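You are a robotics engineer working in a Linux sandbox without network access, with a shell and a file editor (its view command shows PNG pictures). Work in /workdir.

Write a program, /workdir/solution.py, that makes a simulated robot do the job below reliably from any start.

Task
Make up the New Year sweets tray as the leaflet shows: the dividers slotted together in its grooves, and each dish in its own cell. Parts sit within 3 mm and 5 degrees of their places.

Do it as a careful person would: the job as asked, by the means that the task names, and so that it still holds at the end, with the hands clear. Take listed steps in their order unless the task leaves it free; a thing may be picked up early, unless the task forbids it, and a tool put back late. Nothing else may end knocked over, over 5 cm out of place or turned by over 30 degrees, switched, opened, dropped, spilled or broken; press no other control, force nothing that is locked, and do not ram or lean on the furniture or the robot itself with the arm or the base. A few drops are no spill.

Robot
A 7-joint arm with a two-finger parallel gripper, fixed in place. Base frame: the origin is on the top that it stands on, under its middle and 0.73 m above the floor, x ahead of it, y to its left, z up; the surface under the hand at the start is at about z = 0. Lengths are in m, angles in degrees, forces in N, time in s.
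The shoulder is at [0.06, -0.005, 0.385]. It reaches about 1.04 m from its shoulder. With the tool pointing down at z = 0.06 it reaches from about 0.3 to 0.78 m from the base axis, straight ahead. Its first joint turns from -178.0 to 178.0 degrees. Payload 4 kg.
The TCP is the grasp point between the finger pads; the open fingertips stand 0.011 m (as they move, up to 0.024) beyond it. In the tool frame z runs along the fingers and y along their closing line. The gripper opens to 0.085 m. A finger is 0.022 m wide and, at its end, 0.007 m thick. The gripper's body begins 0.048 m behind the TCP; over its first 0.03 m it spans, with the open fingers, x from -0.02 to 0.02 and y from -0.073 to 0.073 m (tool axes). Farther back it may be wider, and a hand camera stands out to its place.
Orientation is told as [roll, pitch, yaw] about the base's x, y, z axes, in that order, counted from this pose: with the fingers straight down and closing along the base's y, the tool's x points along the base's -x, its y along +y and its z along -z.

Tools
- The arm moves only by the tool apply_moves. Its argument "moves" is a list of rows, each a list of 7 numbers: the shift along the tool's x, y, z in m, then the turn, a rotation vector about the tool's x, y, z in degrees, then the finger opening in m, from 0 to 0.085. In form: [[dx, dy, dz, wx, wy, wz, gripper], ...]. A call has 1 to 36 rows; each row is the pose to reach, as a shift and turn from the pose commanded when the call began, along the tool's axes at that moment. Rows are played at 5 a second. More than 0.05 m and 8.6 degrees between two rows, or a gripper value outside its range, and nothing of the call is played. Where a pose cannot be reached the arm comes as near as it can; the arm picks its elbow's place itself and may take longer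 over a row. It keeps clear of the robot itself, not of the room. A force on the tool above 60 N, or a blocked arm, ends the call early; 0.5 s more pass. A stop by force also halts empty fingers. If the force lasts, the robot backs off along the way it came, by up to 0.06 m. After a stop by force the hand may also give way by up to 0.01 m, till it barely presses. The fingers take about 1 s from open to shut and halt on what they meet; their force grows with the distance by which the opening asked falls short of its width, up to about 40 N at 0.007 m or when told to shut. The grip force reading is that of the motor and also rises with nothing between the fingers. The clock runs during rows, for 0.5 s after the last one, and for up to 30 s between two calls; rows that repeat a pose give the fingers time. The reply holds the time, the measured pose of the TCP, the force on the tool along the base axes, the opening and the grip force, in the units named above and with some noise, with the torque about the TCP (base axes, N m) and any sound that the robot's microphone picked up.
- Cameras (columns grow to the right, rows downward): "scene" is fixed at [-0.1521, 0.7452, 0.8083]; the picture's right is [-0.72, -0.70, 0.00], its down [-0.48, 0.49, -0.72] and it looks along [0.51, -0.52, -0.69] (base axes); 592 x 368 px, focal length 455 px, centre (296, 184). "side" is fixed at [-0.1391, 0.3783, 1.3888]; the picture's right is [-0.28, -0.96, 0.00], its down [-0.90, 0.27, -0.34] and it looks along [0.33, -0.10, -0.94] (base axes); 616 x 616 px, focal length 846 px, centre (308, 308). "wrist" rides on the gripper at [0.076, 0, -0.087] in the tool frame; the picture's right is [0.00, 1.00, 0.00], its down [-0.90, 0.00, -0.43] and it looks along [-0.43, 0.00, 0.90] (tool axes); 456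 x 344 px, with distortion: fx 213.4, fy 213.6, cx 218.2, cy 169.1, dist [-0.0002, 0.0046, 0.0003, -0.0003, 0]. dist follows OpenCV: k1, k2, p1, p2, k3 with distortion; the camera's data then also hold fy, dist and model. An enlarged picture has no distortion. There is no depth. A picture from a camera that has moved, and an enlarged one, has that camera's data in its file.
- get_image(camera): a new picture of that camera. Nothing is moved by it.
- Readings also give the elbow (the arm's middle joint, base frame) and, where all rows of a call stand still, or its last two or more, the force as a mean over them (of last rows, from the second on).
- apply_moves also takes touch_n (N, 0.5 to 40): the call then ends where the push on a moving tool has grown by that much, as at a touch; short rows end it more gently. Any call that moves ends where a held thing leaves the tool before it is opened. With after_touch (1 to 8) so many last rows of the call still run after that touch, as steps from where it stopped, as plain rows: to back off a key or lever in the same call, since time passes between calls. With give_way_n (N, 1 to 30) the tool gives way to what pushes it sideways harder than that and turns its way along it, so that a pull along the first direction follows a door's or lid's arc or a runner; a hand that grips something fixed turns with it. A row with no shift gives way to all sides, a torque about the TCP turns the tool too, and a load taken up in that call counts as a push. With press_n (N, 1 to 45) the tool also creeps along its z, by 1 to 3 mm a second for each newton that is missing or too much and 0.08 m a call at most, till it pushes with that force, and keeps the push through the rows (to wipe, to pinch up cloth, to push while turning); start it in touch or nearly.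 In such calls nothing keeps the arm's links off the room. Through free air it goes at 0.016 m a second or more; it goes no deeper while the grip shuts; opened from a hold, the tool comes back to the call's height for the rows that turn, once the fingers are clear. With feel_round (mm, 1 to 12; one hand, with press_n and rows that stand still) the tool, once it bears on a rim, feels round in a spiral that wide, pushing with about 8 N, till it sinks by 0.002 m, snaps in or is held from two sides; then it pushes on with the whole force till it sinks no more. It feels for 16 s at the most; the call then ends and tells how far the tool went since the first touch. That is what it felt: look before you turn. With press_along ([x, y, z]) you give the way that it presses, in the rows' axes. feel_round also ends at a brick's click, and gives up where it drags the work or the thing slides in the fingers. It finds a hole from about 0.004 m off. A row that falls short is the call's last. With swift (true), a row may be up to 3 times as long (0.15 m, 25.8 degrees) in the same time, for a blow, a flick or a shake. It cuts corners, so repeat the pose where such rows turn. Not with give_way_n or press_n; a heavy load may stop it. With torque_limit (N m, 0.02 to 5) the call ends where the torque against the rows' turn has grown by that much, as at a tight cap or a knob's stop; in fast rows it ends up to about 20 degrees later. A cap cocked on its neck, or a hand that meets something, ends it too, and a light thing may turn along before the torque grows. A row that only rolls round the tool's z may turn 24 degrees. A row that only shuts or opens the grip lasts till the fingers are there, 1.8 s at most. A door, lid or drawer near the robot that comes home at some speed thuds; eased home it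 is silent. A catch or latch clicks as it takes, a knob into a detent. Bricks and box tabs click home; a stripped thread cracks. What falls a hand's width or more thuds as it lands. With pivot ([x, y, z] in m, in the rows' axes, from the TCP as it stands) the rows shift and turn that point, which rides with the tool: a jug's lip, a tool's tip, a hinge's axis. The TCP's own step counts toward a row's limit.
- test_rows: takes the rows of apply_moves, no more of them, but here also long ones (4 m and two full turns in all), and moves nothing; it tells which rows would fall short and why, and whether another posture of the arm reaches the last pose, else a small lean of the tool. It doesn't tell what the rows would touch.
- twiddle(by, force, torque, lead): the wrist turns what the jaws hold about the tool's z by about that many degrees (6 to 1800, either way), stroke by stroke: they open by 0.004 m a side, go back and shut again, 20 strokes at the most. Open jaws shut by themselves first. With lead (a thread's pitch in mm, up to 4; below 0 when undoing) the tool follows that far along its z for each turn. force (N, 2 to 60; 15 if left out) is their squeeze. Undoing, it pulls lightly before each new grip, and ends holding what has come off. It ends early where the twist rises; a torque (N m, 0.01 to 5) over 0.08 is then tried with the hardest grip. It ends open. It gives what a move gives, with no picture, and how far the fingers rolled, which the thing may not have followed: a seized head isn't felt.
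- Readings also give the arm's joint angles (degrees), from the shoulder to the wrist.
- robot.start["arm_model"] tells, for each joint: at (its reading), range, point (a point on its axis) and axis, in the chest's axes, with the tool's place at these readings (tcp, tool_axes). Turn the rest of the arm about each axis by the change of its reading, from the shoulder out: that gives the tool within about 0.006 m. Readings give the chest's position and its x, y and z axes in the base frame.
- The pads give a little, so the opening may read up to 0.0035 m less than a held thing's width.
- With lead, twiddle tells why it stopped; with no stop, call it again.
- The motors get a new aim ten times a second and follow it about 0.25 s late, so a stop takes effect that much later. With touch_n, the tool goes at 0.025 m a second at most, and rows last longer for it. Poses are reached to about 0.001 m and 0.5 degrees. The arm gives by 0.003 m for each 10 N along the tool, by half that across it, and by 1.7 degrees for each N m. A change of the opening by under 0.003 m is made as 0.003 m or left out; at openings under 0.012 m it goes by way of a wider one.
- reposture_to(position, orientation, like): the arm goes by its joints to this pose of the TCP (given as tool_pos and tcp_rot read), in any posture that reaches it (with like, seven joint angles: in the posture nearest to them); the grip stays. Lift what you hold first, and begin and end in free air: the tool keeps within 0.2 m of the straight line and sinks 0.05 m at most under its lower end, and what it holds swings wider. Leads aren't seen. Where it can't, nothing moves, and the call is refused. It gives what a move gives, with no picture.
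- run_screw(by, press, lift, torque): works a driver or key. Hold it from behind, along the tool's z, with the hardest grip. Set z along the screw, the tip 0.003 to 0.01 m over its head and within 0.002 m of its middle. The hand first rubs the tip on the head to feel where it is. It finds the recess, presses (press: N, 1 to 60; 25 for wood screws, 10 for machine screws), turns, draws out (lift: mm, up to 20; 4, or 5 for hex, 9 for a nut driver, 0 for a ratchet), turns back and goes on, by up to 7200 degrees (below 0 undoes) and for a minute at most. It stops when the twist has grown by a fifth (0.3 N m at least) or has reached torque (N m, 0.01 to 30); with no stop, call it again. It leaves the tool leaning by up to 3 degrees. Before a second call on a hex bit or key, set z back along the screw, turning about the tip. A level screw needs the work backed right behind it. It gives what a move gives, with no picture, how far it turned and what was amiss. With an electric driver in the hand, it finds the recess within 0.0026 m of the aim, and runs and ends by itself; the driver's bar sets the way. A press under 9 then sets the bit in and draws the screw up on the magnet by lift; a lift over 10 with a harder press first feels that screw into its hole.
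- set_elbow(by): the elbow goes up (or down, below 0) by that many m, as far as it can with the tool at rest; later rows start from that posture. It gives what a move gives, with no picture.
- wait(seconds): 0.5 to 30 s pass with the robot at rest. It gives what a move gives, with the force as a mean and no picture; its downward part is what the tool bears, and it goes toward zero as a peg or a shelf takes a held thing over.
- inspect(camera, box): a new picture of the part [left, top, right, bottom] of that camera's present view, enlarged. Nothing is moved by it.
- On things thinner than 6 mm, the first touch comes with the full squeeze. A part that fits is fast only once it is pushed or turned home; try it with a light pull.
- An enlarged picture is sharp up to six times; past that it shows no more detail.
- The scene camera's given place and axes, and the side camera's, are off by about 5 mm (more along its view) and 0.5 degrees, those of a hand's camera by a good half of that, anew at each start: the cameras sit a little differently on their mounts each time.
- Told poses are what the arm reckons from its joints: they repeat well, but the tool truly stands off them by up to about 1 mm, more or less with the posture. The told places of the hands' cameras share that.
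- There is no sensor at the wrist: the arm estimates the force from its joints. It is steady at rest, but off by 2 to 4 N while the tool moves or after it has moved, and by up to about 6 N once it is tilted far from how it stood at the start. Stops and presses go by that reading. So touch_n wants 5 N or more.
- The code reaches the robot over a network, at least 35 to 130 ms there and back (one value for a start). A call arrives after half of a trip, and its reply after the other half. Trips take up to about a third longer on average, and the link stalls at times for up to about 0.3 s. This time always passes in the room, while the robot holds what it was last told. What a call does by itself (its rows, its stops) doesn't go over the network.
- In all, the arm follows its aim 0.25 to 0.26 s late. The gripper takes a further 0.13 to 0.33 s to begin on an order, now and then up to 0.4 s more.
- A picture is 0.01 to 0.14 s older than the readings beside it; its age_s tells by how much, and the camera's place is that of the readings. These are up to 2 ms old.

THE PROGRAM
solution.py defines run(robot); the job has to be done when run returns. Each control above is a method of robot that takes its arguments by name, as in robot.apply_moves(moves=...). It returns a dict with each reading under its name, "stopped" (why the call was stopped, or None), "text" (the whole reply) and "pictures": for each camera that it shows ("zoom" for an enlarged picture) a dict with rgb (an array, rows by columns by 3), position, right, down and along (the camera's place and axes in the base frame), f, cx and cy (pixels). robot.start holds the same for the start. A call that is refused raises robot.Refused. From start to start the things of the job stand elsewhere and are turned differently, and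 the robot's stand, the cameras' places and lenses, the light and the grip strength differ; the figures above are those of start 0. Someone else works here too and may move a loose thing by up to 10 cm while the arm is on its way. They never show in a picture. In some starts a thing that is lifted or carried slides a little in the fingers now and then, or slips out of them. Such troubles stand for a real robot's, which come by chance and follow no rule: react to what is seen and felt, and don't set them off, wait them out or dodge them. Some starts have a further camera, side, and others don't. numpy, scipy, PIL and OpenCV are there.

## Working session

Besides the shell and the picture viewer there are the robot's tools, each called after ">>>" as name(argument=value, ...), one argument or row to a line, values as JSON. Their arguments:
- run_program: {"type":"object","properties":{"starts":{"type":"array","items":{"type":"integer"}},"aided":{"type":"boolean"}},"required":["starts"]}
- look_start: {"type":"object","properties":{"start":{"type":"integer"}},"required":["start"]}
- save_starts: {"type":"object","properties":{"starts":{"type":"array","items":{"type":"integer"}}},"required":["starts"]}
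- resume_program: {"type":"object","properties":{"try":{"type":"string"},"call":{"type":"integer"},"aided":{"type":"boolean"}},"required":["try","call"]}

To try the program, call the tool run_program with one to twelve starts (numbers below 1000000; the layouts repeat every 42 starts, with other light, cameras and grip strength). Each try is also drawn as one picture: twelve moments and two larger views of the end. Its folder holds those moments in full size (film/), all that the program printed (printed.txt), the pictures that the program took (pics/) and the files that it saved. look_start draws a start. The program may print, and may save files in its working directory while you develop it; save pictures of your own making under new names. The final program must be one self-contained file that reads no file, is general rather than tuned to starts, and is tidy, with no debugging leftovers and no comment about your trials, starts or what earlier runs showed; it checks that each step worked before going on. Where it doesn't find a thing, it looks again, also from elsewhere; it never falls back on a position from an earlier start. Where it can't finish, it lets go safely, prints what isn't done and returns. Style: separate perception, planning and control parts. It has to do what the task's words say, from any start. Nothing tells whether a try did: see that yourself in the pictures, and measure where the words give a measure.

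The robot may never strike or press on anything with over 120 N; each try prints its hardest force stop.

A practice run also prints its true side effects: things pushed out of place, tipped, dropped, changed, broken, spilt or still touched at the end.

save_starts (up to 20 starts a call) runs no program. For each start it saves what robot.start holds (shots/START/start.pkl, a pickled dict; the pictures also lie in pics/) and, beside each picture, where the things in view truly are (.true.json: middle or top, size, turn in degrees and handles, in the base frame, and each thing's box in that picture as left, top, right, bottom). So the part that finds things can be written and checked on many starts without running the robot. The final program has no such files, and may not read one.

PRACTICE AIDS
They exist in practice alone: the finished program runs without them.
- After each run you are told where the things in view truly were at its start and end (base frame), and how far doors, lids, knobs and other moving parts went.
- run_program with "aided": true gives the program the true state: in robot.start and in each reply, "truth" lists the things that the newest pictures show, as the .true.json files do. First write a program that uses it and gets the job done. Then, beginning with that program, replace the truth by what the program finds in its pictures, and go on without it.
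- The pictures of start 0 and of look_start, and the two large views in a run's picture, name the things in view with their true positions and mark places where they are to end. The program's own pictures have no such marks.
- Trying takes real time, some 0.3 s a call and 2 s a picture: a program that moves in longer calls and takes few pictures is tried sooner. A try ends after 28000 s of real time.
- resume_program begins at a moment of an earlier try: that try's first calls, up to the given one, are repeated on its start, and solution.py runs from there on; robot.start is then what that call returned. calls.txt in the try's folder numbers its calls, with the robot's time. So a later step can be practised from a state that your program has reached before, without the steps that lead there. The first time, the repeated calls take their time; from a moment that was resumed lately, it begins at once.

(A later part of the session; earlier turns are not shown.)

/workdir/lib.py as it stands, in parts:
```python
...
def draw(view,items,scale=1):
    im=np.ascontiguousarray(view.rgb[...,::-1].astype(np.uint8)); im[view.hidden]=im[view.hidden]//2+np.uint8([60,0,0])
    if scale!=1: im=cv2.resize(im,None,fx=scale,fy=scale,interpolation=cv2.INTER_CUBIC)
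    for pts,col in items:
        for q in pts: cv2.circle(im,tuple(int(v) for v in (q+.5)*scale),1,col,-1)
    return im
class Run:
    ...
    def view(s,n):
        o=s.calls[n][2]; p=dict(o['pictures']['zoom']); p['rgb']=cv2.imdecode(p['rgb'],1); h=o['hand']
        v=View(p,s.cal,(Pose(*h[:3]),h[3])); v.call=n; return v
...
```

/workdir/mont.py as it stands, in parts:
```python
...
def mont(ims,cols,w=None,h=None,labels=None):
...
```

```bash
cd /workdir && cat src/p3_planning.py src/p4_control.py
```

```text
# ----------------------------------------------------------------------------
# Planning
# ----------------------------------------------------------------------------

DISH_OPENING, CELL_OPENING = 0.070, 0.060
APPROACH = 0.035  # the last stretch to a grasp runs along the fingers
ROBOT_BASE = Body.standing((0.0, 0.07, 0.05), 0, (0.28, 0.38, 0.12))


@dataclass
class Scene:
    """Where everything is believed to be. Dividers go by their number, dishes by their colour."""
    tray: Body = None
    board: Body = None
    leaflet: Body = None
    racks: list = field(default_factory=list)
    things: dict = field(default_factory=dict)
    arrangement: list = None  # the dishes' colours, in the order of CELLS

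    def slot(self, number, near_yaw=0.0):
        """The place of a divider in the tray; number 0 is the long one."""
        offset, yaw = ((0, 90), (0.5, 0), (-0.5, 0))[number]
        centre = level(self.tray.to_base((0, offset * CELL_PITCH, 0)), TRAY_RIM - DIVIDER_HEIGHT / 2)
        return Body.standing(centre, wrapped(self.tray.yaw + yaw, near_yaw, 180),
                             (DIVIDER_LENGTHS[number], DIVIDER_THICKNESS, DIVIDER_HEIGHT))

    def cell(self, colour):
        """The place of a dish in the tray."""
        centre = self.tray.to_base(CELLS[self.arrangement.index(colour)])
        return dish_at(level(centre, TRAY_FLOOR + DISH_HEIGHT / 2)).moved(0, self.tray.axes)

    def offset(self, name):
        """How far the worst point along a part's axis is from its place."""
        thing = self.things[name]
        place = self.cell(name) if name in SWEETS else self.slot(name, thing.yaw)
        ends = np.outer((-0.5, 0.5), place.size * (UP if name in SWEETS else (1, 0, 0)))
        return float(np.linalg.norm(thing.to_base(ends) - place.to_base(ends), axis=1).max())

    def support(self, places):
        """The height of the ground at these places on the plan."""
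        points = np.insert(places, 2, BOARD_TOP / 2, axis=-1)
        in_tray = self.tray.box_distance(points + UP * BOARD_TOP) < 0
        return np.select([in_tray, self.board.box_distance(points) < 0], [TRAY_FLOOR, BOARD_TOP], 0.0)

    def workspace(self):
        """Where on the plan a loose thing may be."""
        points = Plan.points(BOARD_TOP / 2)
        behind = np.abs(self.leaflet.to_own(points)[..., 1]) < LEAFLET_SIZE[1] / 2 + 0.02
        behind &= self.leaflet.to_own(points)[..., 2] < 0
        return (self.board.box_distance(points) < 0.14) & (ROBOT_BASE.box_distance(points) > 0) & ~behind

    def fixtures(self):
        """Boxes for all that stays put."""
        def part(body, offset, size, top):
            return Body.standing(level(body.to_base((*offset, 0)), top / 2), body.yaw, (*size, top))

        edge = (TRAY_SIZE - TRAY_WALL) / 2
        boxes = [ROBOT_BASE, self.leaflet, self.board, *self.racks, part(self.tray, (0, 0), TRAY_SIZE, TRAY_FLOOR),
                 part(self.board, (BOARD_SIZE[0] / 2 - 0.004, 0), (0.01, BOARD_SIZE[1]), BOARD_LIP)]
        for side in (-1, 1):
            boxes.append(part(self.tray, (side * edge[0], 0), (TRAY_WALL, TRAY_SIZE[1]), TRAY_RIM))
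            boxes.append(part(self.tray, (0, side * edge[1]), (TRAY_SIZE[0], TRAY_WALL), TRAY_RIM))
        return boxes

    def distances(self, points, without=None):
        """How far each point is from the table and from all but one thing; exact up to 0.1 m."""
        middle = points.reshape(-1, 3).mean(axis=0)
        spread = np.linalg.norm(points - middle, axis=-1).max()
        measures = [box.box_distance for box in self.fixtures()]
        measures += [thing.cylinder_distance if name in SWEETS else thing.box_distance
                     for name, thing in self.things.items() if name != without]
        return np.min([points[..., 2]] + [measure(points) for measure in measures
                                          if measure(middle) < spread + 0.1], axis=0)

    def clearances(self, poses, opening, without=None):
        """The least gap between the hand and anything else, for each pose."""
        points, radii = hand_spheres(opening)
        return (self.distances(np.array([pose.to_base(points) for pose in poses]), without) - radii).min(axis=1)


def hand_spheres(opening):
    """Points along the edges of the gripper, and spheres for its camera and the wrist."""
    shares = np.array(list(itertools.product((0, 0.2, 0.5, 1), (0, 1), (0, 0.5, 1))))
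    points = [ndimage.map_coordinates(part[..., k], shares.T, order=1)
              for part in hand_parts(opening) for k in range(3)]
    points = np.array(points).reshape(-1, 3, len(shares)).transpose(0, 2, 1).reshape(-1, 3)
    spheres = [(*(CAMERA_PLACE - (0, 0, 0.008)), 0.034)] + [(0, 0, z, 0.05) for z in np.arange(-0.11, -0.35, -0.04)]
    spheres = np.vstack([np.insert(points, 3, 0, axis=1), spheres])
    return spheres[:, :3], spheres[:, 3]


def within_reach(pose):
    """Whether the arm takes this pose with its elbow up and some room left in its joints."""
    distance, direction = np.linalg.norm(pose.reach), unit(pose.reach)
    if not NEAREST_WRIST <= distance <= FARTHEST_WRIST or abs(pose.twist) > 160:
        return False
    along = (UPPER_ARM ** 2 - FOREARM ** 2 + distance ** 2) / (2 * distance)
    elbow = along * direction + np.sqrt(UPPER_ARM ** 2 - along ** 2) * unit(UP - direction[2] * direction)
    return angle_between(pose.reach - elbow, pose.axes[:, 2]) < 110


def leaned_into_reach(pose, pivot=None):
    """The pose, leaned about a point toward or away from the robot as far as the arm's reach asks for."""
    pivot = pose.place if pivot is None else pivot
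    for _ in range(30):
        distance = np.linalg.norm(pose.reach)
        way = int(distance > FARTHEST_WRIST - 0.001) - int(distance < NEAREST_WRIST + 0.001)
        if not way:
            break
        leaned = Pose(pose.place, pose.yaw, pose.lean + 2 * way * unit(np.cross(pivot - SHOULDER, UP)))
        pose = leaned.at(pivot - leaned.axes @ pose.to_tool(pivot))
    return pose


def viewpoint(target, distance, twist=0.0):
    """A pose that points at the target from above, with the TCP at this distance."""
    return leaned_into_reach(Pose(target + UP * distance, bearing(target - SHOULDER) + MID_TWIST + twist), target)


def opposite_viewpoints(scene, target, distance):
    """Two poses that put the camera on opposite sides of the target, slantwise to the tray's grid."""
    twist = wrapped(scene.tray.yaw + 45 - bearing(target - SHOULDER) - MID_TWIST, 90, 90)
    return [viewpoint(target, distance, twist), viewpoint(target, distance, twist - 180)]


def route(scene, start, end, cargo=()):
    """Poses that lead from start to end over everything; cargo holds a held thing's corners in the tool frame."""
    points, radii = hand_spheres(DISH_OPENING)
    points, radii = np.vstack([points, *cargo]), np.append(radii, np.zeros(len(cargo)))
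    top = max([TRAY_RIM] + [thing.centre[2] + DISH_RADIUS for thing in scene.things.values()])
    count = int(max(gap(start.place, end.place) / 0.08, start.swing_to(end) / 30)) + 1
    poses = []
    for share in np.linspace(0, 1, count + 1):
        pose = start.toward(end, share)
        pose = pose.at_height(max(pose.place[2], top + 0.012 - np.min(points @ pose.axes[2] - radii)))
        while scene.leaflet and np.min(scene.leaflet.box_distance(pose.to_base(points)) - radii) < 0.012:
            pose = pose.shifted(0.01 * scene.leaflet.up)
        poses.append(leaned_into_reach(pose))
    return poses + [end]


def divider_grasp(scene, number):
    """The grasp on a standing divider by its faces, and the finger opening for it; None where there is no room.

    It is off the middle, so that the fingers miss the crossing and the camera sees where the top breaks off.
    """
    divider, options = scene.things[number], []
    target = scene.slot(number)
    for half_turns, opening in itertools.product((0, 1), (0.03, 0.018)):
        pose = Pose.from_axes(divider.centre, turn(UP * (divider.yaw + 180 * half_turns)) @ TOOL_DOWN)
        pose = pose.shifted((top_break(divider) - 0.058) * pose.axes[:, 0] + UP * (DIVIDER_HEIGHT / 2 + 0.006))
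        room = scene.clearances([pose], opening, without=number)[0]
        if within_reach(pose) and room > 0:
            cost = abs(pose.twist) / 200 + abs(wrapped(pose.yaw - target.yaw, period=180)) / 400
            options.append((cost - min(room, 0.006) * 200 - opening, pose, opening))
    return min(options, key=lambda option: option[0])[1:] if options else None


def tool_for(held, holding, goal):
    """The pose that brings a held thing to its goal, when the tool now stands at holding."""
    axes = goal.axes @ held.axes.T @ holding.axes
    return Pose.from_axes(goal.centre - axes @ holding.to_tool(held.centre), axes, holding.twist)


def misfit(divider, slot):
    """How far the worse end of a divider lies off its slot, seen from above."""
    feet = np.array([[-1, 0, -1], [1, 0, -1]]) * divider.size / 2
    return float(np.abs(slot.to_own(divider.to_base(feet)) - feet)[:, :2].max())


def dish_opening(scene, dish):
    """How wide the fingers stand round a dish: there is little room in a cell."""
    return CELL_OPENING if scene.tray.box_distance(dish.centre) < 0 else DISH_OPENING


def dish_grasps(scene, colour, dish, slant, most_tilt):
    """The cheapest sound grasps across a dish with the fingers at this slant to its axis, as (cost, pose)."""
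    share = np.clip((abs(slant) - 15) / 75, 0, 1)
    pinch = dish.to_base(UP * (DISH_HEIGHT / 2 - 0.008) * (1 - share))
    poses = []
    for roll in range(0, 360, 15):
        axes = turn(dish.up * roll) @ dish.axes @ turn((0, slant, 0)) @ TOOL_DOWN
        if angle_between(axes[:, 2], -UP) <= most_tilt and abs(axes[2, 1]) < 0.4:
            pose = Pose.from_axes(pinch, axes).backed(fingertip(2 * DISH_RADIUS) - 0.008 - 0.002 * share)
            if all(within_reach(p) for p in (pose, pose.backed(APPROACH), pose.shifted(UP * 0.05))):
                poses.append(pose)
    if not poses:
        return []
    rooms = scene.clearances(poses, dish_opening(scene, dish), without=colour)
    grasps = [(pose.tilt / 10 + (pose.twist / 150) ** 4 + 2 * abs(pose.axes[2, 1])
               + 2 * max(1 - room / 0.008, 0), pose) for pose, room in zip(poses, rooms) if room > 0]
    return sorted(grasps, key=lambda grasp: grasp[0])[:2]


def free_places(scene, colour):
    """A few places on the board, apart from each other, with the most room and the easiest reach."""
    points = Plan.points(BOARD_TOP + RACK_HEIGHT)[::3, ::3].reshape(-1, 3)
    points = points[np.all(np.abs(scene.board.to_own(points)[:, :2]) < BOARD_SIZE / 2 - 0.045, axis=1)]
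    others = [scene.tray, *scene.racks, *(thing for name, thing in scene.things.items() if name != colour)]
    room = np.min([other.box_distance(points) for other in others], axis=0)
    radius = np.linalg.norm((points - SHOULDER)[:, :2], axis=1)
    way = np.linalg.norm(points - scene.things[colour].centre, axis=1)
    order = np.argsort(0.2 * np.abs(radius - 0.43) + 0.05 * way - np.minimum(room, 0.09))
    places = []
    for point in points[order][room[order] > 0.045]:
        if len(places) < 3 and all(gap(point, place) > 0.08 for place in places):
            places.append(point)
    return places


def dish_moves(scene, colour):
    """Ways to take a dish toward its cell, best first, as (grasp, release, goal).

    It goes straight into its cell if it can; else it is stood on the board; else it is laid where it can be stood up.
    """
    dish = scene.things[colour]
    small, large = (0, -5, 5, -10, 10), [sign * angle for angle in range(15, 150, 10) for sign in (-1, 1)]
    grasps = {slant: dish_grasps(scene, colour, dish, slant, 65) for slant in (*small, *large)}
    places = free_places(scene, colour)
    stages = [([scene.cell(colour)], small, 12),
              ([dish_at(level(place, BOARD_TOP + DISH_HEIGHT / 2)) for place in places], grasps, 65),
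              ([dish_at(level(place, BOARD_TOP + DISH_RADIUS), heading(bearing(place - SHOULDER) + side))
                for place in places for side in (-70, 70) if dish.tilt > 45], grasps, 65)]
    for goals, slants, most_tilt in stages:
        moves = [(cost + other_cost + 0.2 * rank + grasp.swing_to(release) / 720, grasp, release, goal)
                 for slant in slants if grasps[slant]
                 for rank, goal in enumerate(goals)
                 for other_cost, release in dish_grasps(scene, colour, goal, slant, most_tilt)
                 for cost, grasp in grasps[slant]]
        for move in sorted(moves, key=lambda move: move[0])[:4]:
            yield move[1:]


# ----------------------------------------------------------------------------
# Control
# ----------------------------------------------------------------------------

class Setback(Exception):
    """A step didn't work out."""


def require(condition, trouble):
    if not condition:
        raise Setback(trouble)


class Arm:
    """Moves the tool through poses of the base frame."""

    MAX_ROWS = 32
    CALL_SWING = 150.0
    ROW_SWING = 7.5

    def __init__(self, robot):
        self.robot = robot
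        self.reading = robot.start
        self.opening = min(self.width, FULL_OPENING)
        self.aim = self.pose  # the pose last commanded, as well as it is known

    @property
    def pose(self):
        """The measured pose, with the yaw counted as far round as the wrist's joints stand."""
        place = np.array(self.reading["tool_pos"])
        axes = Rotation.from_euler("xyz", self.reading["tcp_rot"], degrees=True).as_matrix() @ TOOL_DOWN
        joints = self.reading["joint angles"]
        return Pose.from_axes(place, axes, twist=joints[4] + joints[6])

    @property
    def width(self):
        return self.reading["grip_width"]

    def _steps(self, poses, step, swing):
        steps, last = [], self.aim
        for pose in poses:
            count = max(np.linalg.norm(pose.place - last.place) / step, last.swing_to(pose) / swing, 1)
            count = int(np.ceil(count - 1e-6))
            steps += [last.toward(pose, k / count) for k in range(1, count + 1)]
            last = pose
        return steps

    def _rows(self, steps):
        start, rows, last = self.aim, [], np.zeros(3)
        for pose in steps:
            swing = Rotation.from_matrix(start.axes.T @ pose.axes).as_rotvec(degrees=True)
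            last = min(swing, swing - 360 * unit(swing), key=lambda other: np.linalg.norm(other - last))
            rows.append([float(value) for value in (*start.to_tool(pose.place), *last, self.opening)])
        return rows

    def move(self, *poses, step=0.04, opening=None, touch=None, rest=1):
        """Goes through the poses in straight lines. Tells whether the last one was reached."""
        if opening is not None:
            self.opening = float(np.clip(opening, 0.0, FULL_OPENING))
        steps = self._steps(poses, step, self.ROW_SWING)
        options = {"touch_n": touch} if touch else {}
        while steps:
            batch = list(itertools.takewhile(lambda pose: self.aim.swing_to(pose) <= self.CALL_SWING,
                                             steps[:self.MAX_ROWS]))
            steps = steps[len(batch):]
            rows = self._rows(batch)
            self.reading = self.robot.apply_moves(moves=rows + rows[-1:] * (0 if steps else rest), **options)
            reached = self.pose
            if (self.reading["stopped"] or np.linalg.norm(reached.place - batch[-1].place) > 0.004
                    or reached.swing_to(batch[-1]) > 2.0):
                self.aim = reached
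                return False
            self.aim = batch[-1].toward(reached, 0.3)
        return True

    def grip(self, opening):
        """Sets the fingers' opening where the tool stands, and gives the width that they reach."""
        self.move(self.aim, opening=opening, rest=2)
        return self.width

    def can_follow(self, *poses):
        rows = self._rows(self._steps(poses, 0.5, 60.0))
        return "every row is in reach" in self.robot.test_rows(moves=rows)["text"]


class Eyes:
    """Takes pictures with the wrist camera."""

    def __init__(self, robot, arm):
        self.robot, self.arm = robot, arm
        self.calibration = Calibration()
        self.first_picture, self.first_pose = robot.start["pictures"]["wrist"], arm.pose

    def look(self, points=None):
        """The present view, enlarged on these points if any are given."""
        lens, pose = View(self.first_picture, self.calibration), self.arm.pose
        scale, middle = 1.0, lens.size / 2
        if points is not None:
            pixels = np.clip(lens.project(self.first_pose.to_base(pose.to_tool(points))), 0, lens.size)
            scale = np.clip(np.max(np.ptp(pixels, axis=0) / lens.size), 0.2, 1.0)
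            middle = (pixels.min(axis=0) + pixels.max(axis=0)) / 2
        corner = np.clip(middle - scale * lens.size / 2, 0, (1 - scale) * lens.size)
        box = [int(value) for value in (*corner, *(corner + scale * lens.size))]
        picture = self.robot.inspect(camera="wrist", box=box)["pictures"]["zoom"]
        return View(picture, self.calibration, (pose, self.arm.width))

    def look_at(self, body, margin):
        return self.look(body.corners(margin))


class Hand:
    """Takes, carries and sets down parts, and keeps track of the one that it holds."""

    def __init__(self, arm, scene):
        self.arm, self.scene = arm, scene
        self.name = None  # of the held part
        self.load = self.grasp = self.width = None

    @property
    def held(self):
        """The part in the fingers, as it stands now."""
        body, pose = self.load
        return body.carried(pose, self.arm.pose)

    @held.setter
    def held(self, body):
        self.load = (body, self.arm.pose)

    def move(self, *poses, **options):
        """Moves as the arm does, and makes sure that the held part is still there."""
        reached = self.arm.move(*poses, **options)
        if self.name is not None and self.arm.width < self.width - 0.003:
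            self.scene.things[self.name], self.name = self.held, None
            raise Setback("it slipped out of the fingers")
        return reached

    def travel(self, pose, opening=None):
        cargo = () if self.name is None else self.arm.pose.to_tool(self.held.corners())
        require(self.move(*route(self.scene, self.arm.aim, pose, cargo), opening=opening), "the way was blocked")

    def take(self, name, grasp, thickness):
        """Goes the last stretch to a grasp, shuts the fingers on the part, and lifts it."""
        require(self.move(grasp, step=0.005, touch=10), "the fingers met something on their way to it")
        self.width = self.arm.grip(thickness - 0.01)
        require(abs(self.width - thickness) < 0.0035, "the fingers didn't get hold of it")
        self.name, self.held, self.grasp = name, self.scene.things.pop(name), self.arm.pose
        require(self.move(leaned_into_reach(grasp.shifted(UP * 0.05)), step=0.015), "it didn't come up")

    def let_go(self, opening):
        """Opens the fingers and draws them back."""
        self.scene.things[self.name], self.name = self.held, None
        self.arm.grip(opening)
        self.arm.move(self.arm.aim.backed(APPROACH), step=0.01)

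    def put_back(self):
        """Sets the held part down where it was taken from."""
        self.travel(self.grasp.shifted(UP * 0.05))
        self.move(self.grasp, step=0.004, touch=7)
        self.let_go(self.width + 0.008)
```

```bash
cd /workdir && cat src/p5_job.py dev.py lib.py ev.py lg.sh sm.sh
```

```text
# ----------------------------------------------------------------------------
# The job
# ----------------------------------------------------------------------------

class Scout:
    """Carries the camera about and keeps the scene up to date."""

    def __init__(self, hand, eyes, fixed_pictures):
        self.hand, self.eyes, self.scene = hand, eyes, hand.scene
        self.fixed_views = [View(picture, Calibration()) for picture in fixed_pictures]
        self.surveys = 0

    def view_from(self, pose):
        self.hand.travel(pose, opening=FULL_OPENING)
        return self.eyes.look()

    def tray_guesses(self):
        yield from (spot_tray(view) for view in self.fixed_views)
        for angle in (30, 60, 0, -30):
            yield spot_tray(self.view_from(viewpoint(0.45 * heading(angle), 0.3)))

    def find_tray(self):
        """Finds the tray and, by views of it from four sides, how the wrist camera sits and sees."""
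        calibration = self.eyes.calibration
        for tray in filter(None, self.tray_guesses()):
            views = [self.view_from(viewpoint(tray.centre, 0.19, twist)) for twist in (130, 45, -45, -130)]
            balance_colours(views, tray, calibration)
            self.scene.tray = calibrate(views, spot_tray(views[0]) or tray, calibration)
            if self.scene.tray:
                return
        raise Setback("the tray wasn't found")

    def study_leaflet(self):
        """Finds the leaflet behind the tray and reads which dish goes where."""
        scene = self.scene
        for across in (-0.1, -0.2, 0.0, -0.3, 0.1):
            pose = Pose(level(scene.tray.to_base((0.085, across, 0)), 0.22), scene.tray.yaw, -25 * scene.tray.axes[:, 1])
            leaflet = find_leaflet(self.view_from(Pose.from_axes(pose.place, pose.axes, 30)))
            if leaflet:
                close = self.eyes.look(leaflet.to_base(PANEL_PLACE + circle(0.09, 0)))
                scene.leaflet = find_leaflet(close) or leaflet
                scene.arrangement = read_leaflet(close, scene.leaflet)
                if scene.arrangement:
                    return
        raise Setback("the leaflet couldn't be read")

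    def survey(self):
        """Looks over the whole board, each time from another side, for the parts that aren't in their places."""
        scene, views = self.scene, []
        outward, swing = ((0.05, 0), (0.0, 70), (0.1, -70))[self.surveys % 3]
        self.surveys += 1
        for across in (0.42, 0.2, -0.05, -0.3):
            pose = viewpoint(level(scene.tray.to_base((outward, across, 0)), BOARD_TOP), 0.25)
            views.append(self.view_from(Pose(pose.place, scene.tray.yaw - 180 + swing, pose.lean)))
        scene.board = scene.board or find_board(views, scene.tray)
        require(scene.board, "the board wasn't found")
        loose = [name for name in (*range(3), *SWEETS) if name not in scene.things or scene.offset(name) > 0.005]
        numbers = [name for name in loose if name not in SWEETS]
        free = scene.workspace() & (scene.tray.box_distance(Plan.points(TRAY_FLOOR)) > 0.015)
        dividers = spot_dividers(views, [DIVIDER_LENGTHS[number] for number in numbers], free)
        scene.things.update({number: divider for number, divider in zip(numbers, dividers) if divider})
        scene.racks = scene.racks or [rack_under(divider) for divider in dividers if divider]
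        scene.things.update(spot_dishes(views, {colour: scene.workspace() for colour in SWEETS}, scene.support))

    def locate(self, *names):
        """Measures parts afresh from two sides, and with them the tray. Gives the names of those that it saw."""
        scene = self.scene
        middle = np.mean([scene.things[name].centre for name in names], axis=0)
        poses = opposite_viewpoints(scene, middle, 0.08 + 0.6 * max(scene.things[name].size[0] for name in names))
        wide, close = [], {name: [] for name in names}
        for pose in sorted(poses, key=self.hand.arm.pose.swing_to):
            wide.append(self.view_from(pose))
            for name in names:
                close[name].append(self.eyes.look_at(scene.things[name], 0.012))
        if gap(middle, scene.tray.centre) < 0.12:
            self.check_tray(wide)
        found = {}
        for name in names:
            thing = scene.things[name]
            if name in SWEETS:
                found.update(spot_dishes(close[name], {name: Plan.near(thing.centre, 0.03)}, scene.support))
            elif divider := fit_divider(close[name], thing):
                found[name] = divider
        scene.things.update(found)
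        return list(found)

    def check_tray(self, views):
        tray, share = fit_tray(views, self.scene.tray)
        require(share > 0.5, "the tray isn't where it was")
        self.scene.tray = tray


class DividerFitter:
    """Takes a divider from its rack and slides it into its grooves."""

    def __init__(self, hand, eyes, scout):
        self.hand, self.eyes, self.scout = hand, eyes, scout
        self.arm, self.scene = hand.arm, hand.scene

    def move(self, number):
        self.pick(number)
        self.measure_across()
        self.hand.travel(self.goal(number).at_height(0.16))
        self.scout.check_tray([self.eyes.look()])
        for _ in range(5):
            self.measure_along()
            if self.insert(number):
                self.hand.let_go(0.016)
                return
            self.set_level(number)
        raise Setback("it didn't go into its grooves")

    def pick(self, number):
        choice = divider_grasp(self.scene, number)
        require(choice, "there is no room to take it")
        grasp, opening = choice
        self.hand.travel(grasp.backed(APPROACH), opening=opening)
        divider = self.scene.things[number]
        seen, share = fit_body([self.eyes.look()], divider, divider_contours, (0, 0.003, 0, 0, 0, 2),
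                               (0.004, 0.002), divider.axes)
        require(share > 0.5, "it isn't where it was")
        self.scene.things[number] = seen
        self.hand.take(number, grasp.shifted(seen.centre - divider.centre), DIVIDER_THICKNESS)

    def look_along(self):
        return self.eyes.look(self.arm.pose.to_base([(0.02, 0, 0.006), (0.09, 0, 0.006)]))

    def measure_across(self):
        """Finds the line on which the pads hold the divider, while the pale board is behind it."""
        held = self.hand.held
        self.hand.held, share = fit_body([self.look_along()], held, divider_contours, (0, 0.002, 0, 0, 0, 1),
                                         (0.003, 0.001), held.axes)
        require(share > 0.4, "it can't be made out in the fingers")

    def measure_along(self):
        """Finds how far the divider has slid in the fingers."""
        held = self.hand.held
        slide = find_top_break(self.look_along(), held)
        require(slide is not None, "it can't be made out in the fingers")
        self.hand.held = held.moved(slide * held.axes[:, 0])

    def goal(self, number):
        held = self.hand.held
        return tool_for(held, self.arm.pose, self.scene.slot(number, held.yaw))

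    def insert(self, number):
        """Lines the divider up just over the rim and lowers it. Tells whether it went down to the floor."""
        hand, arm = self.hand, self.arm
        for _ in range(4):
            hand.move(self.goal(number).shifted(UP * 0.046), step=0.015)
            hand.move(self.goal(number).shifted(UP * 0.033), step=0.005, touch=7)
            if misfit(hand.held, self.scene.slot(number, hand.held.yaw)) < 0.0005:
                break
        height = self.goal(number).place[2]
        hand.move(arm.aim.at_height(height - 0.002), step=0.003, touch=7)
        if 0.001 < arm.pose.place[2] - height < 0.01:
            hand.move(arm.aim.at_height(height - 0.003), step=0.002, touch=12)
        return arm.pose.place[2] - height < 0.002

    def set_level(self, number):
        """Presses the divider on the rim beside its grooves, which sets it level in the fingers and tells its height."""
        hand, arm = self.hand, self.arm
        aside = self.goal(number).shifted(0.012 * self.scene.slot(number).axes[:, 1])
        hand.move(arm.aim.at_height(aside.place[2] + 0.06), aside.shifted(UP * 0.06), step=0.01)
        require(not hand.move(aside.shifted(UP * 0.018), step=0.003, touch=9), "it didn't meet the rim")
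        held = hand.held
        hand.held = Body.standing(level(held.centre, TRAY_RIM + DIVIDER_HEIGHT / 2), held.yaw, held.size)
        hand.move(aside.shifted(UP * 0.055), step=0.01)


class DishSetter:
    """Takes a dish toward its cell."""

    def __init__(self, hand, eyes, scout):
        self.hand, self.eyes, self.scout = hand, eyes, scout
        self.arm, self.scene = hand.arm, hand.scene

    def move(self, colour):
        grasp, release, goal = self.choose_move(colour)
        self.pick(colour, grasp)
        self.hand.travel(release.shifted(UP * 0.055))
        self.measure_held(colour)
        self.set_down(release, goal)

    def choose_move(self, colour):
        for grasp, release, goal in dish_moves(self.scene, colour):
            if self.arm.can_follow(*route(self.scene, self.arm.aim, grasp.backed(APPROACH)), grasp,
                                   *route(self.scene, grasp, release)):
                return grasp, release, goal
        raise Setback("there is no way to take it")

    def pick(self, colour, grasp):
        dish = self.scene.things[colour]
        self.hand.travel(grasp.backed(APPROACH), opening=dish_opening(self.scene, dish))
        seen, share = fit_body([self.eyes.look_at(dish, 0.008)], dish, partial(dish_contours, colour),
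                               (0.005, 0.005, 0, 0, 0, 0), (0.004, 0.002, 0.001))
        require(share > 0.4, "it isn't where it was")
        self.scene.things[colour] = seen
        self.hand.take(colour, grasp.shifted(seen.centre - dish.centre), 2 * DISH_RADIUS)

    def measure_held(self, colour):
        """Finds how the dish sits in the fingers."""
        held, pose = self.hand.held, self.arm.pose
        held = held.moved(-pose.to_tool(held.centre)[1] * pose.axes[:, 1])
        seen, share = fit_body([self.eyes.look_at(held, 0.012)], held, partial(dish_contours, colour),
                               (0.005, 0.001, 0.005, 0, 8, 0), (0.008, 0.004, 0.002, 0.001), pose.axes)
        self.hand.held = seen if share > 0.6 else held

    def set_down(self, release, goal):
        hand = self.hand
        planned = hand.held.carried(self.arm.pose, release)
        upright = Body(goal.centre, turn(turn_between(planned.up, goal.up)) @ planned.axes, goal.size)
        release = leaned_into_reach(tool_for(planned, release, upright), goal.centre)
        hand.move(release.shifted(UP * 0.04), step=0.01)
        hand.move(release.shifted(UP * -0.0015), step=0.003, touch=7)
        require(self.arm.pose.place[2] < release.place[2] + 0.008, "it caught on something")
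        hand.let_go(dish_opening(self.scene, goal))


class Job:
    """Places the parts one by one, each checked before the next."""

    ATTEMPTS = 8

    def __init__(self, robot):
        self.scene = Scene()
        self.arm = Arm(robot)
        self.hand, eyes = Hand(self.arm, self.scene), Eyes(robot, self.arm)
        pictures = robot.start["pictures"]
        self.scout = Scout(self.hand, eyes, [pictures[name] for name in ("scene", "side") if name in pictures])
        self.fitter, self.setter = (worker(self.hand, eyes, self.scout) for worker in (DividerFitter, DishSetter))

    def place(self, name):
        """Works on a part until it is seen in its place."""
        for _ in range(self.ATTEMPTS):
            try:
                if name not in self.scene.things or not self.scout.locate(name):
                    self.scene.things.pop(name, None)
                    self.scout.survey()
                elif self.scene.offset(name) < (0.002 if name in SWEETS else 0.003):
                    return
                else:
                    (self.setter if name in SWEETS else self.fitter).move(name)
            except Setback:
                self.recover()
        raise Setback(f"{name} isn't in its place")

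    def recover(self):
        """Gets the hand empty and clear."""
        if self.hand.name is not None:
            self.hand.put_back()
        else:
            self.arm.move(self.arm.aim.backed(APPROACH), step=0.01)

    def work(self):
        self.scout.find_tray()
        self.scout.study_leaflet()
        self.scout.survey()
        parts = [*range(3), *self.scene.arrangement]
        for name in parts:
            self.place(name)
        self.scout.locate(*parts)


def run(robot):
    try:
        Job(robot).work()
    except Setback as trouble:
        print("Not done:", trouble)


# ---------------- dev wrapper (not part of the final program) ----------------
import pickle as _pk, time as _tm, builtins as _bi, traceback as _tb, sys as _sys
_log=[None]; _rec=[None]; _fits=[]
def LOG(*a):
    if _log[0]: _bi.print(*a,file=_log[0],flush=True)
def _mm(v): return '['+' '.join('%.1f'%(x*1e3) for x in v)+']'
def _short(t): return f"{t['name'].split()[0][:5]}{np.round(np.array(t['centre'])*1e3).astype(int).tolist()}y{t['yaw']:.0f}".replace(' ','')+(f"t{t['tilt']}" if t['tilt'] else '')
class _Rec:
    def __init__(s,r):
        s._r=r; s.start=r.start; s.Refused=r.Refused; s.n=0; s.calls=[('start',{},r.start)]; s.seen={}; s.truth=r.start.get('truth')
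        s._diff(r.start)
    def _diff(s,o):
        out=[]
        if o.get('truth'): o['truth']=[dict(dict(yaw=0,tilt=0),**t) for t in o['truth'] if 'centre' in t and any(w in t['name'] for w in('dish','divider','tray','board'))]
        for t in o.get('truth') or []:
            k=_short(t); old=s.seen.setdefault(t['name'],[])
            if k not in old[-2 if 'short' in t['name'] else -1:]: old.append(k); out.append(k)
        if o.get('truth'): s.truth=o['truth']
        return ' '.join(out)
    def __getattr__(s,name):
        def call(**k):
            s.n+=1
            try: o=getattr(s._r,name)(**k)
            except Exception as e:
                LOG(f'#{s.n}',name,'REFUSED',e); raise
            s.calls.append((name,k,o))
            if 'tool_pos' in o and name!='inspect':
                extra=[l for l in o['text'].split('\n') if l.split(':')[0] not in('time','tool_pos','tcp_rot','wrist_force','mean force','wrist_torque','grip_width','gripper_force','joint angles','elbow','chest position','chest axes',"joints allow a turn about the tool's z of")]
                LOG(f"#{s.n} t{o['time']:.0f} n{len(k.get('moves',[]))}{'T' if 'touch_n' in k else ''}",_mm(o['tool_pos']),str(o['tcp_rot']).replace(' ',''),'F'+str(np.round(o['wrist_force']).astype(int).tolist()).replace(' ',''),'w%.1f/%.0f'%(o['grip_width']*1e3,o['gripper_force']),(o['stopped'] or '').replace('the force on the tool changed by as much as was asked; the commanded pose now lies on the row\'s line, as far along as the tool got','TOUCH'),*[e for e in extra if not e.startswith('stopped')],s._diff(o))
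            else: LOG(f'#{s.n}',name[:4],o['text'][:150] if name=='test_rows' else '',s._diff(o))
            return o
        return call
def _vs(b):
    T=[t for t in (_rec[0].truth or []) if abs(max(t['size'])-max(b.size))<.004] if _rec[0] else []
    if not T: return ''
    t=min(T,key=lambda t:np.linalg.norm(b.centre-t['centre']))
    return 'err'+_mm(b.centre-t['centre'])+' true y%.0f t%s'%(t['yaw'],t['tilt'])
def _body(b): return 'None' if b is None else _mm(b.centre)+' y%.2f t%.1f@%.0f '%(b.yaw,b.tilt,bearing(b.up))+_vs(b)
_fit_body=fit_body
def fit_body(views,body,contour,freedom,spans,frame=np.eye(3)):
    b,sh=_fit_body(views,body,contour,freedom,spans,frame)
    who=_sys._getframe(1).f_code.co_name; colour=contour.args[0] if hasattr(contour,'args') else contour.__name__
    if who not in('fit_dish','settled'):
        LOG('   fit',who,colour,'share %.2f'%sh,'d'+_mm((b.centre-body.centre)@frame),_body(b))
        _fits.append((who,[getattr(v,'call',None) for v in views],body,colour,freedom,spans,frame,b,sh))
    return b,sh
def _logged(name,owner=None,fmt=lambda r:r):
    f=getattr(owner,name) if owner else globals()[name]
    def g(*a,**k):
        r=f(*a,**k); LOG('   '+name,*[x for x in a if isinstance(x,(int,str))],fmt(r)); return r
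    setattr(owner,name,g) if owner else globals().__setitem__(name,g)
_mm1=lambda r:'None' if r is None else '%.2f'%(r*1e3)
_logged('misfit',fmt=_mm1); _logged('find_top_break',fmt=_mm1); _logged('read_leaflet'); _logged('calibrate',fmt=_body); _logged('spot_dividers',fmt=lambda r:[_body(b) for b in r])
_off=Scene.offset
def _off2(s,n):
    r=_off(s,n)
    if _sys._getframe(1).f_code.co_name!='<listcomp>': LOG('   offset',n,_mm1(r))
    return r
Scene.offset=_off2
_spot_dishes=spot_dishes
def spot_dishes(views,allowed,support):
    r=_spot_dishes(views,allowed,support)
    for c in allowed: LOG('   spot',c,_body(r.get(c)))
    _fits.append(('spot',[getattr(v,'call',None) for v in views],dict(r)))
    return r
_look=Eyes.look
def _look2(self,points=None):
    v=_look(self,points); v.call=_rec[0].n; _rec[0].calls[-1][2]['hand']=(v.hand[0].place,v.hand[0].yaw,v.hand[0].lean,v.hand[1]); _rec[0].cal=self.calibration; return v
Eyes.look=_look2
def _wrap(C,name):
    f=getattr(C,name)
    def g(self,*a,**k):
        LOG('>>',name,*[x for x in a if isinstance(x,(int,str))]); return f(self,*a,**k)
    setattr(C,name,g)
for _C in (Job,Scout,DividerFitter,DishSetter):
    for _n in [n for n in vars(_C) if n[0]!='_' and n not in('view_from','goal','tray_guesses') and callable(getattr(_C,n))]: _wrap(_C,_n)
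for _n in ('take','let_go','put_back'): _wrap(Hand,_n)
_si=Setback.__init__
def _si2(self,*a): LOG('!! SETBACK',*a); Exception.__init__(self,*a)
Setback.__init__=_si2
_run=run
def _plain(x):
    if isinstance(x,Body): return ('Body',x.centre,x.axes,x.size)
    if isinstance(x,dict): return {k:_plain(v) for k,v in x.items()}
    if isinstance(x,(list,tuple)): return [_plain(v) for v in x]
    return x
def run(robot):
    _log[0]=open('log.txt','w'); rec=_rec[0]=_Rec(robot); t0=_tm.time(); c0=_tm.process_time(); del _fits[:]
    try: _run(rec)
    except Exception:
        LOG(_tb.format_exc()); raise
    finally:
        LOG('real %.0f cpu %.0f'%(_tm.time()-t0,_tm.process_time()-c0))
        for _,_,o in rec.calls:
            for p in o.get('pictures',{}).values(): p['rgb']=cv2.imencode('.png',p['rgb'])[1]
        cal=rec.__dict__.get('cal')
        _pk.dump(dict(calls=rec.calls,fits=_plain(_fits),cal=cal and (cal.mount,cal.grey)),open('calls.pkl','wb'))
import glob,pickle,time,sys
exec(''.join(open(f).read() for f in sorted(glob.glob('/workdir/src/p*.py'))))
from mont import mont
import tr
np.set_printoptions(precision=2,suppress=True,linewidth=200)
def hand_of(place,rot,w): return (Pose.from_axes(np.array(place),Rotation.from_euler('xyz',rot,degrees=True).as_matrix()@TOOL_DOWN),w)
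def draw(view,items,scale=1):
    im=np.ascontiguousarray(view.rgb[...,::-1].astype(np.uint8)); im[view.hidden]=im[view.hidden]//2+np.uint8([60,0,0])
    if scale!=1: im=cv2.resize(im,None,fx=scale,fy=scale,interpolation=cv2.INTER_CUBIC)
    for pts,col in items:
        for q in pts: cv2.circle(im,tuple(int(v) for v in (q+.5)*scale),1,col,-1)
    return im
class Run:
    def __init__(s,name):
        s.dir=sorted(glob.glob(f'/workdir/runs/{name}*'))[0]; d=pickle.load(open(s.dir+'/calls.pkl','rb')); s.calls=d['calls']; s.cal=Calibration(*d['cal']) if d['cal'] else Calibration()
        def un(x):
            if isinstance(x,tuple) and x and isinstance(x[0],str) and x[0]=='Body': return Body(*x[1:])
            if isinstance(x,dict): return {k:un(v) for k,v in x.items()}
            if isinstance(x,list): return [un(v) for v in x]
            return x
        s.fits=un(d['fits'])
    def view(s,n):
        o=s.calls[n][2]; p=dict(o['pictures']['zoom']); p['rgb']=cv2.imdecode(p['rgb'],1); h=o['hand']
        v=View(p,s.cal,(Pose(*h[:3]),h[3])); v.call=n; return v
    def truth(s,n): return s.calls[n][2].get('truth') or []
def overlay(v,body,contours,span=.001,scale=2):
    it=[]
    for c in contours(body,v):
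        if len(c.points): it+=[(v.project(body.to_base(c.points)),(255,0,0)),(Outline(v,body,c,span).edges,(0,255,0))]
    return draw(v,it,scale)
"""events in a run: setbacks, slips, real time"""
import sys,glob,re
for d in sorted(glob.glob(f'runs/{sys.argv[1]}*'),key=lambda d:int(d.split('start')[1])):
    L=open(d+'/log.txt').read().split('\n'); out=[]; cur=''; last=''
    for l in L:
        m=re.match(r'>> (\w+) ?(.*)',l)
        if m:
            if m[1]=='place': cur=m[2]
            if m[1] in('survey','set_level','put_back','stand_up','follow_tray'): out.append(f'{cur}:{m[1]}')
            last=m[1]
        if l.startswith('!!'): out.append(f'{cur}:{last}:"{l[11:40]}"')
        m=re.match(r'#(\d+) .*held thing left',l)
        if m: out.append(f'SLIP#{m[1]}')
        m=re.search(r'find_top_break.* (-?[\d.]+)$',l)
        if m and abs(float(m[1]))>1.6: out.append(f'tb{m[1]}')
        if 'Error' in l or 'REFUSED' in l: out.append(l[:80])
        if l.startswith('real'): out.append(l)
    o=[]
    for x in out:
        if o and o[-1][0]==x: o[-1][1]+=1
        else: o.append([x,1])
    print(d[5:],' '.join(x+(f'x{n}' if n>1 else '') for x,n in o[1:])[:int(sys.argv[2]) if len(sys.argv)>2 else 700])
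#!/bin/sh
# lg.sh RUN PATTERN N : N lines of the log from the first match
grep -v -E '^#[0-9]+ insp $|look_along' runs/$1/log.txt | grep -m1 -A$3 -E "$2" | sed -e 's/divider_contours/div/; s/tray_contours/tray/; s/stopped in row/row/; s/the commanded pose is now the measured one//' | cut -c1-${4:-170}
#!/bin/sh
# short summary of a run's log
grep -E '^>> (place|survey|set_level|put_back|recover)|SETB|offset|top_break|misfit|real|Error|stopped|leav|left|REFUS' "$@" | sed -e 's/^ *//' -e 's/find_top_break/tb/' -e 's/misfit/mf/' -e 's/>> place/\n>>/' | cut -c1-220 | tr '\n' ';' | sed 's/;;/\n/g'; echo
```

```bash
cd /workdir; ls runs | tail -20; python3 ev.py 018 400; cat mont.py
```

```text
012_start0
013_start0
014_start3
015_start3
016_start3
016_start4
017_start33
017_start4
018_start0
018_start1
018_start10
018_start11
018_start12
018_start13
018_start2
018_start5
018_start6
018_start7
018_start8
018_start9
018_start0 0:set_levelx2 tb-4.90 0:set_levelx3 0:set_level:"it didn't go into its grooves" 0:put_back 0:check_tray:"the tray isn't where it was" 0:put_back 0:check_tray:"the tray isn't where it was" 0:put_back 0:check_tray:"the tray isn't where it was" 0:put_back 0:check_tray:"the tray isn't where it was" 0:put_back 0:check_tray:"the tray isn't where it was" 0:put_back 0:check_tray:"the tray isn't where it w
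018_start1 0:set_level 0:set_level:"it didn't meet the rim" 0:put_back 0:set_level 0:set_level:"it didn't meet the rim" 0:put_back 0:set_level 0:set_level:"it didn't meet the rim" 0:put_back 0:set_level 0:set_level:"it didn't meet the rim" 0:put_back 0:set_level 0:set_level:"it didn't meet the rim" 0:put_back 0:set_level 0:set_level:"it didn't meet the rim" 0:put_back 0:set_level 0:set_level:"it didn't meet 
018_start2 tb3.70 1:set_levelx2 tb-2.20 1:set_level tb1.80 1:set_levelx2 1:set_level:"it didn't go into its grooves" 1:put_back tb-1.90 real 1005 cpu 32
018_start5 purple:pick:"it isn't where it was"x3 real 866 cpu 34
018_start6 tb6.20 1:set_level tb-1.90 1:set_level tb-2.70 1:set_level tb3.80 1:set_levelx2 1:set_level:"it didn't go into its grooves" 1:put_back green:pick:"it isn't where it was" green:survey real 943 cpu 34
018_start7 tb7.20 0:set_level 0:set_level:"it didn't meet the rim" 0:put_back tb10.00 0:set_level 0:set_level:"it didn't meet the rim" 0:put_back tb-10.90 real 850 cpu 27
018_start8 real 724 cpu 26
018_start9 real 692 cpu 27
018_start10 0:set_level 0:set_level:"it didn't meet the rim" 0:put_back SLIP#62 0:look_along:"it slipped out of the fingers" 0:survey tb-11.20 1:set_level tb-2.50 1:set_levelx3 tb-3.30 1:set_level 1:set_level:"it didn't go into its grooves" 1:put_back 1:set_level tb-6.10 1:set_levelx3 tb-6.80 1:set_level 1:set_level:"it didn't go into its grooves" 1:put_back tb-10.60 1:set_level tb-4.70 1:set_level 1:look_alo
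018_start11 SLIP#206 blue:take:"it slipped out of the fingers" blue:survey blue:locate:"the way was blocked"x4 blue:recover:"blue isn't in its place" real 714 cpu 30
018_start12 tb4.50 1:set_level tb-3.60 1:set_levelx4 1:set_level:"it didn't go into its grooves" 1:put_back real 935 cpu 28
018_start13 tb5.10 1:set_levelx5 1:set_level:"it didn't go into its grooves" 1:put_back tb5.30 1:set_levelx4 tb-2.90 1:set_level 1:set_level:"it didn't go into its grooves" 1:put_back tb5.00 1:set_levelx2 SLIP#216 1:set_level:"it slipped out of the fingers" 1:survey 1:set_level tb4.80 1:set_levelx4 1:set_level:"it didn't go into its grooves" 1:put_back tb-2.60 1:set_level tb5.50 1:set_level 1:set_level:"it di
import cv2,numpy as np,sys
def mont(ims,cols,w=None,h=None,labels=None):
    w=w or max(i.shape[1] for i in ims); h=h or max(i.shape[0] for i in ims)
    rows=(len(ims)+cols-1)//cols
    M=np.zeros((rows*h,cols*w,3),np.uint8)
    for k,i in enumerate(ims):
        s=min(w/i.shape[1],h/i.shape[0])
        if abs(s-1)>1e-3: i=cv2.resize(i,None,fx=s,fy=s,interpolation=cv2.INTER_AREA if s<1 else cv2.INTER_CUBIC)
        i=i[:h,:w].copy()
        if labels: cv2.putText(i,str(labels[k]),(4,16),0,0.55,(0,255,255),2)
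        M[k//cols*h:k//cols*h+i.shape[0],k%cols*w:k%cols*w+i.shape[1]]=i
    return M
if __name__=='__main__':
    out,cols,w,h=sys.argv[1],*map(int,sys.argv[2:5])
    fs=sys.argv[5:]
    cv2.imwrite(out,mont([cv2.imread(f) for f in fs],cols,w,h,[f.replace('shots/','').replace('pics/','')[-24:-4] for f in fs]))
```

```bash
cd /workdir && cat > t17.py <<'E'
from lib import *
ims=[]
for name in('018_start10','018_start13'):
    r=Run(name)
    L=open(r.dir+'/log.txt').read().split('\n')
    k=[i for i,l in enumerate(L) if 'held thing left' in l][0]
    print('\n'.join(l[:220] for l in L[k-3:k+3]))
    ns=[int(l.split()[0][1:]) for l in L[k:] if ' insp' in l][:4]
    print(ns)
    for n in ns[1:3]: ims.append(draw(r.view(n),[]))
cv2.imwrite('v/a.png',mont(ims,2))
print(ims[0].shape)
E
python3 t17.py
```

```text
>> look_along
#61 insp  
   fit measure_across divider_contours share 0.96 d[-0.0 -0.4 -0.0] [438.0 243.9 80.9] y-90.08 t0.5@-37 err[-1.0 -1.1 -0.1] true y-90 t0
#62 t121 n7 [313.5 214.5 159.6] [0.2,-0.1,-90.0] F[1,-2,-1] w0.0/29 stopped in row 6: the held thing left the tool; the commanded pose is now the measured one long[374,240,57]y-93t90
!! SETBACK it slipped out of the fingers
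>> recover
[65, 66, 69, 70]
   misfit 0.43
#215 t371 n13T [324.8 283.0 77.7] [-0.1,-0.2,-180.0] F[1,-1,2] w4.7/32 stopped in row 7: TOUCH short[309,283,60]y0t7 short[370,-35,31]y0
>> set_level 1
#216 t373 n8 [324.7 282.1 115.7] [-0.1,-0.1,-180.0] F[0,-1,2] w0.0/28 stopped in row 5: the held thing left the tool; the commanded pose is now the measured one short[308,283,55]y1t11
!! SETBACK it slipped out of the fingers
>> recover
[219, 220, 223, 224]
(347, 456, 3)
```

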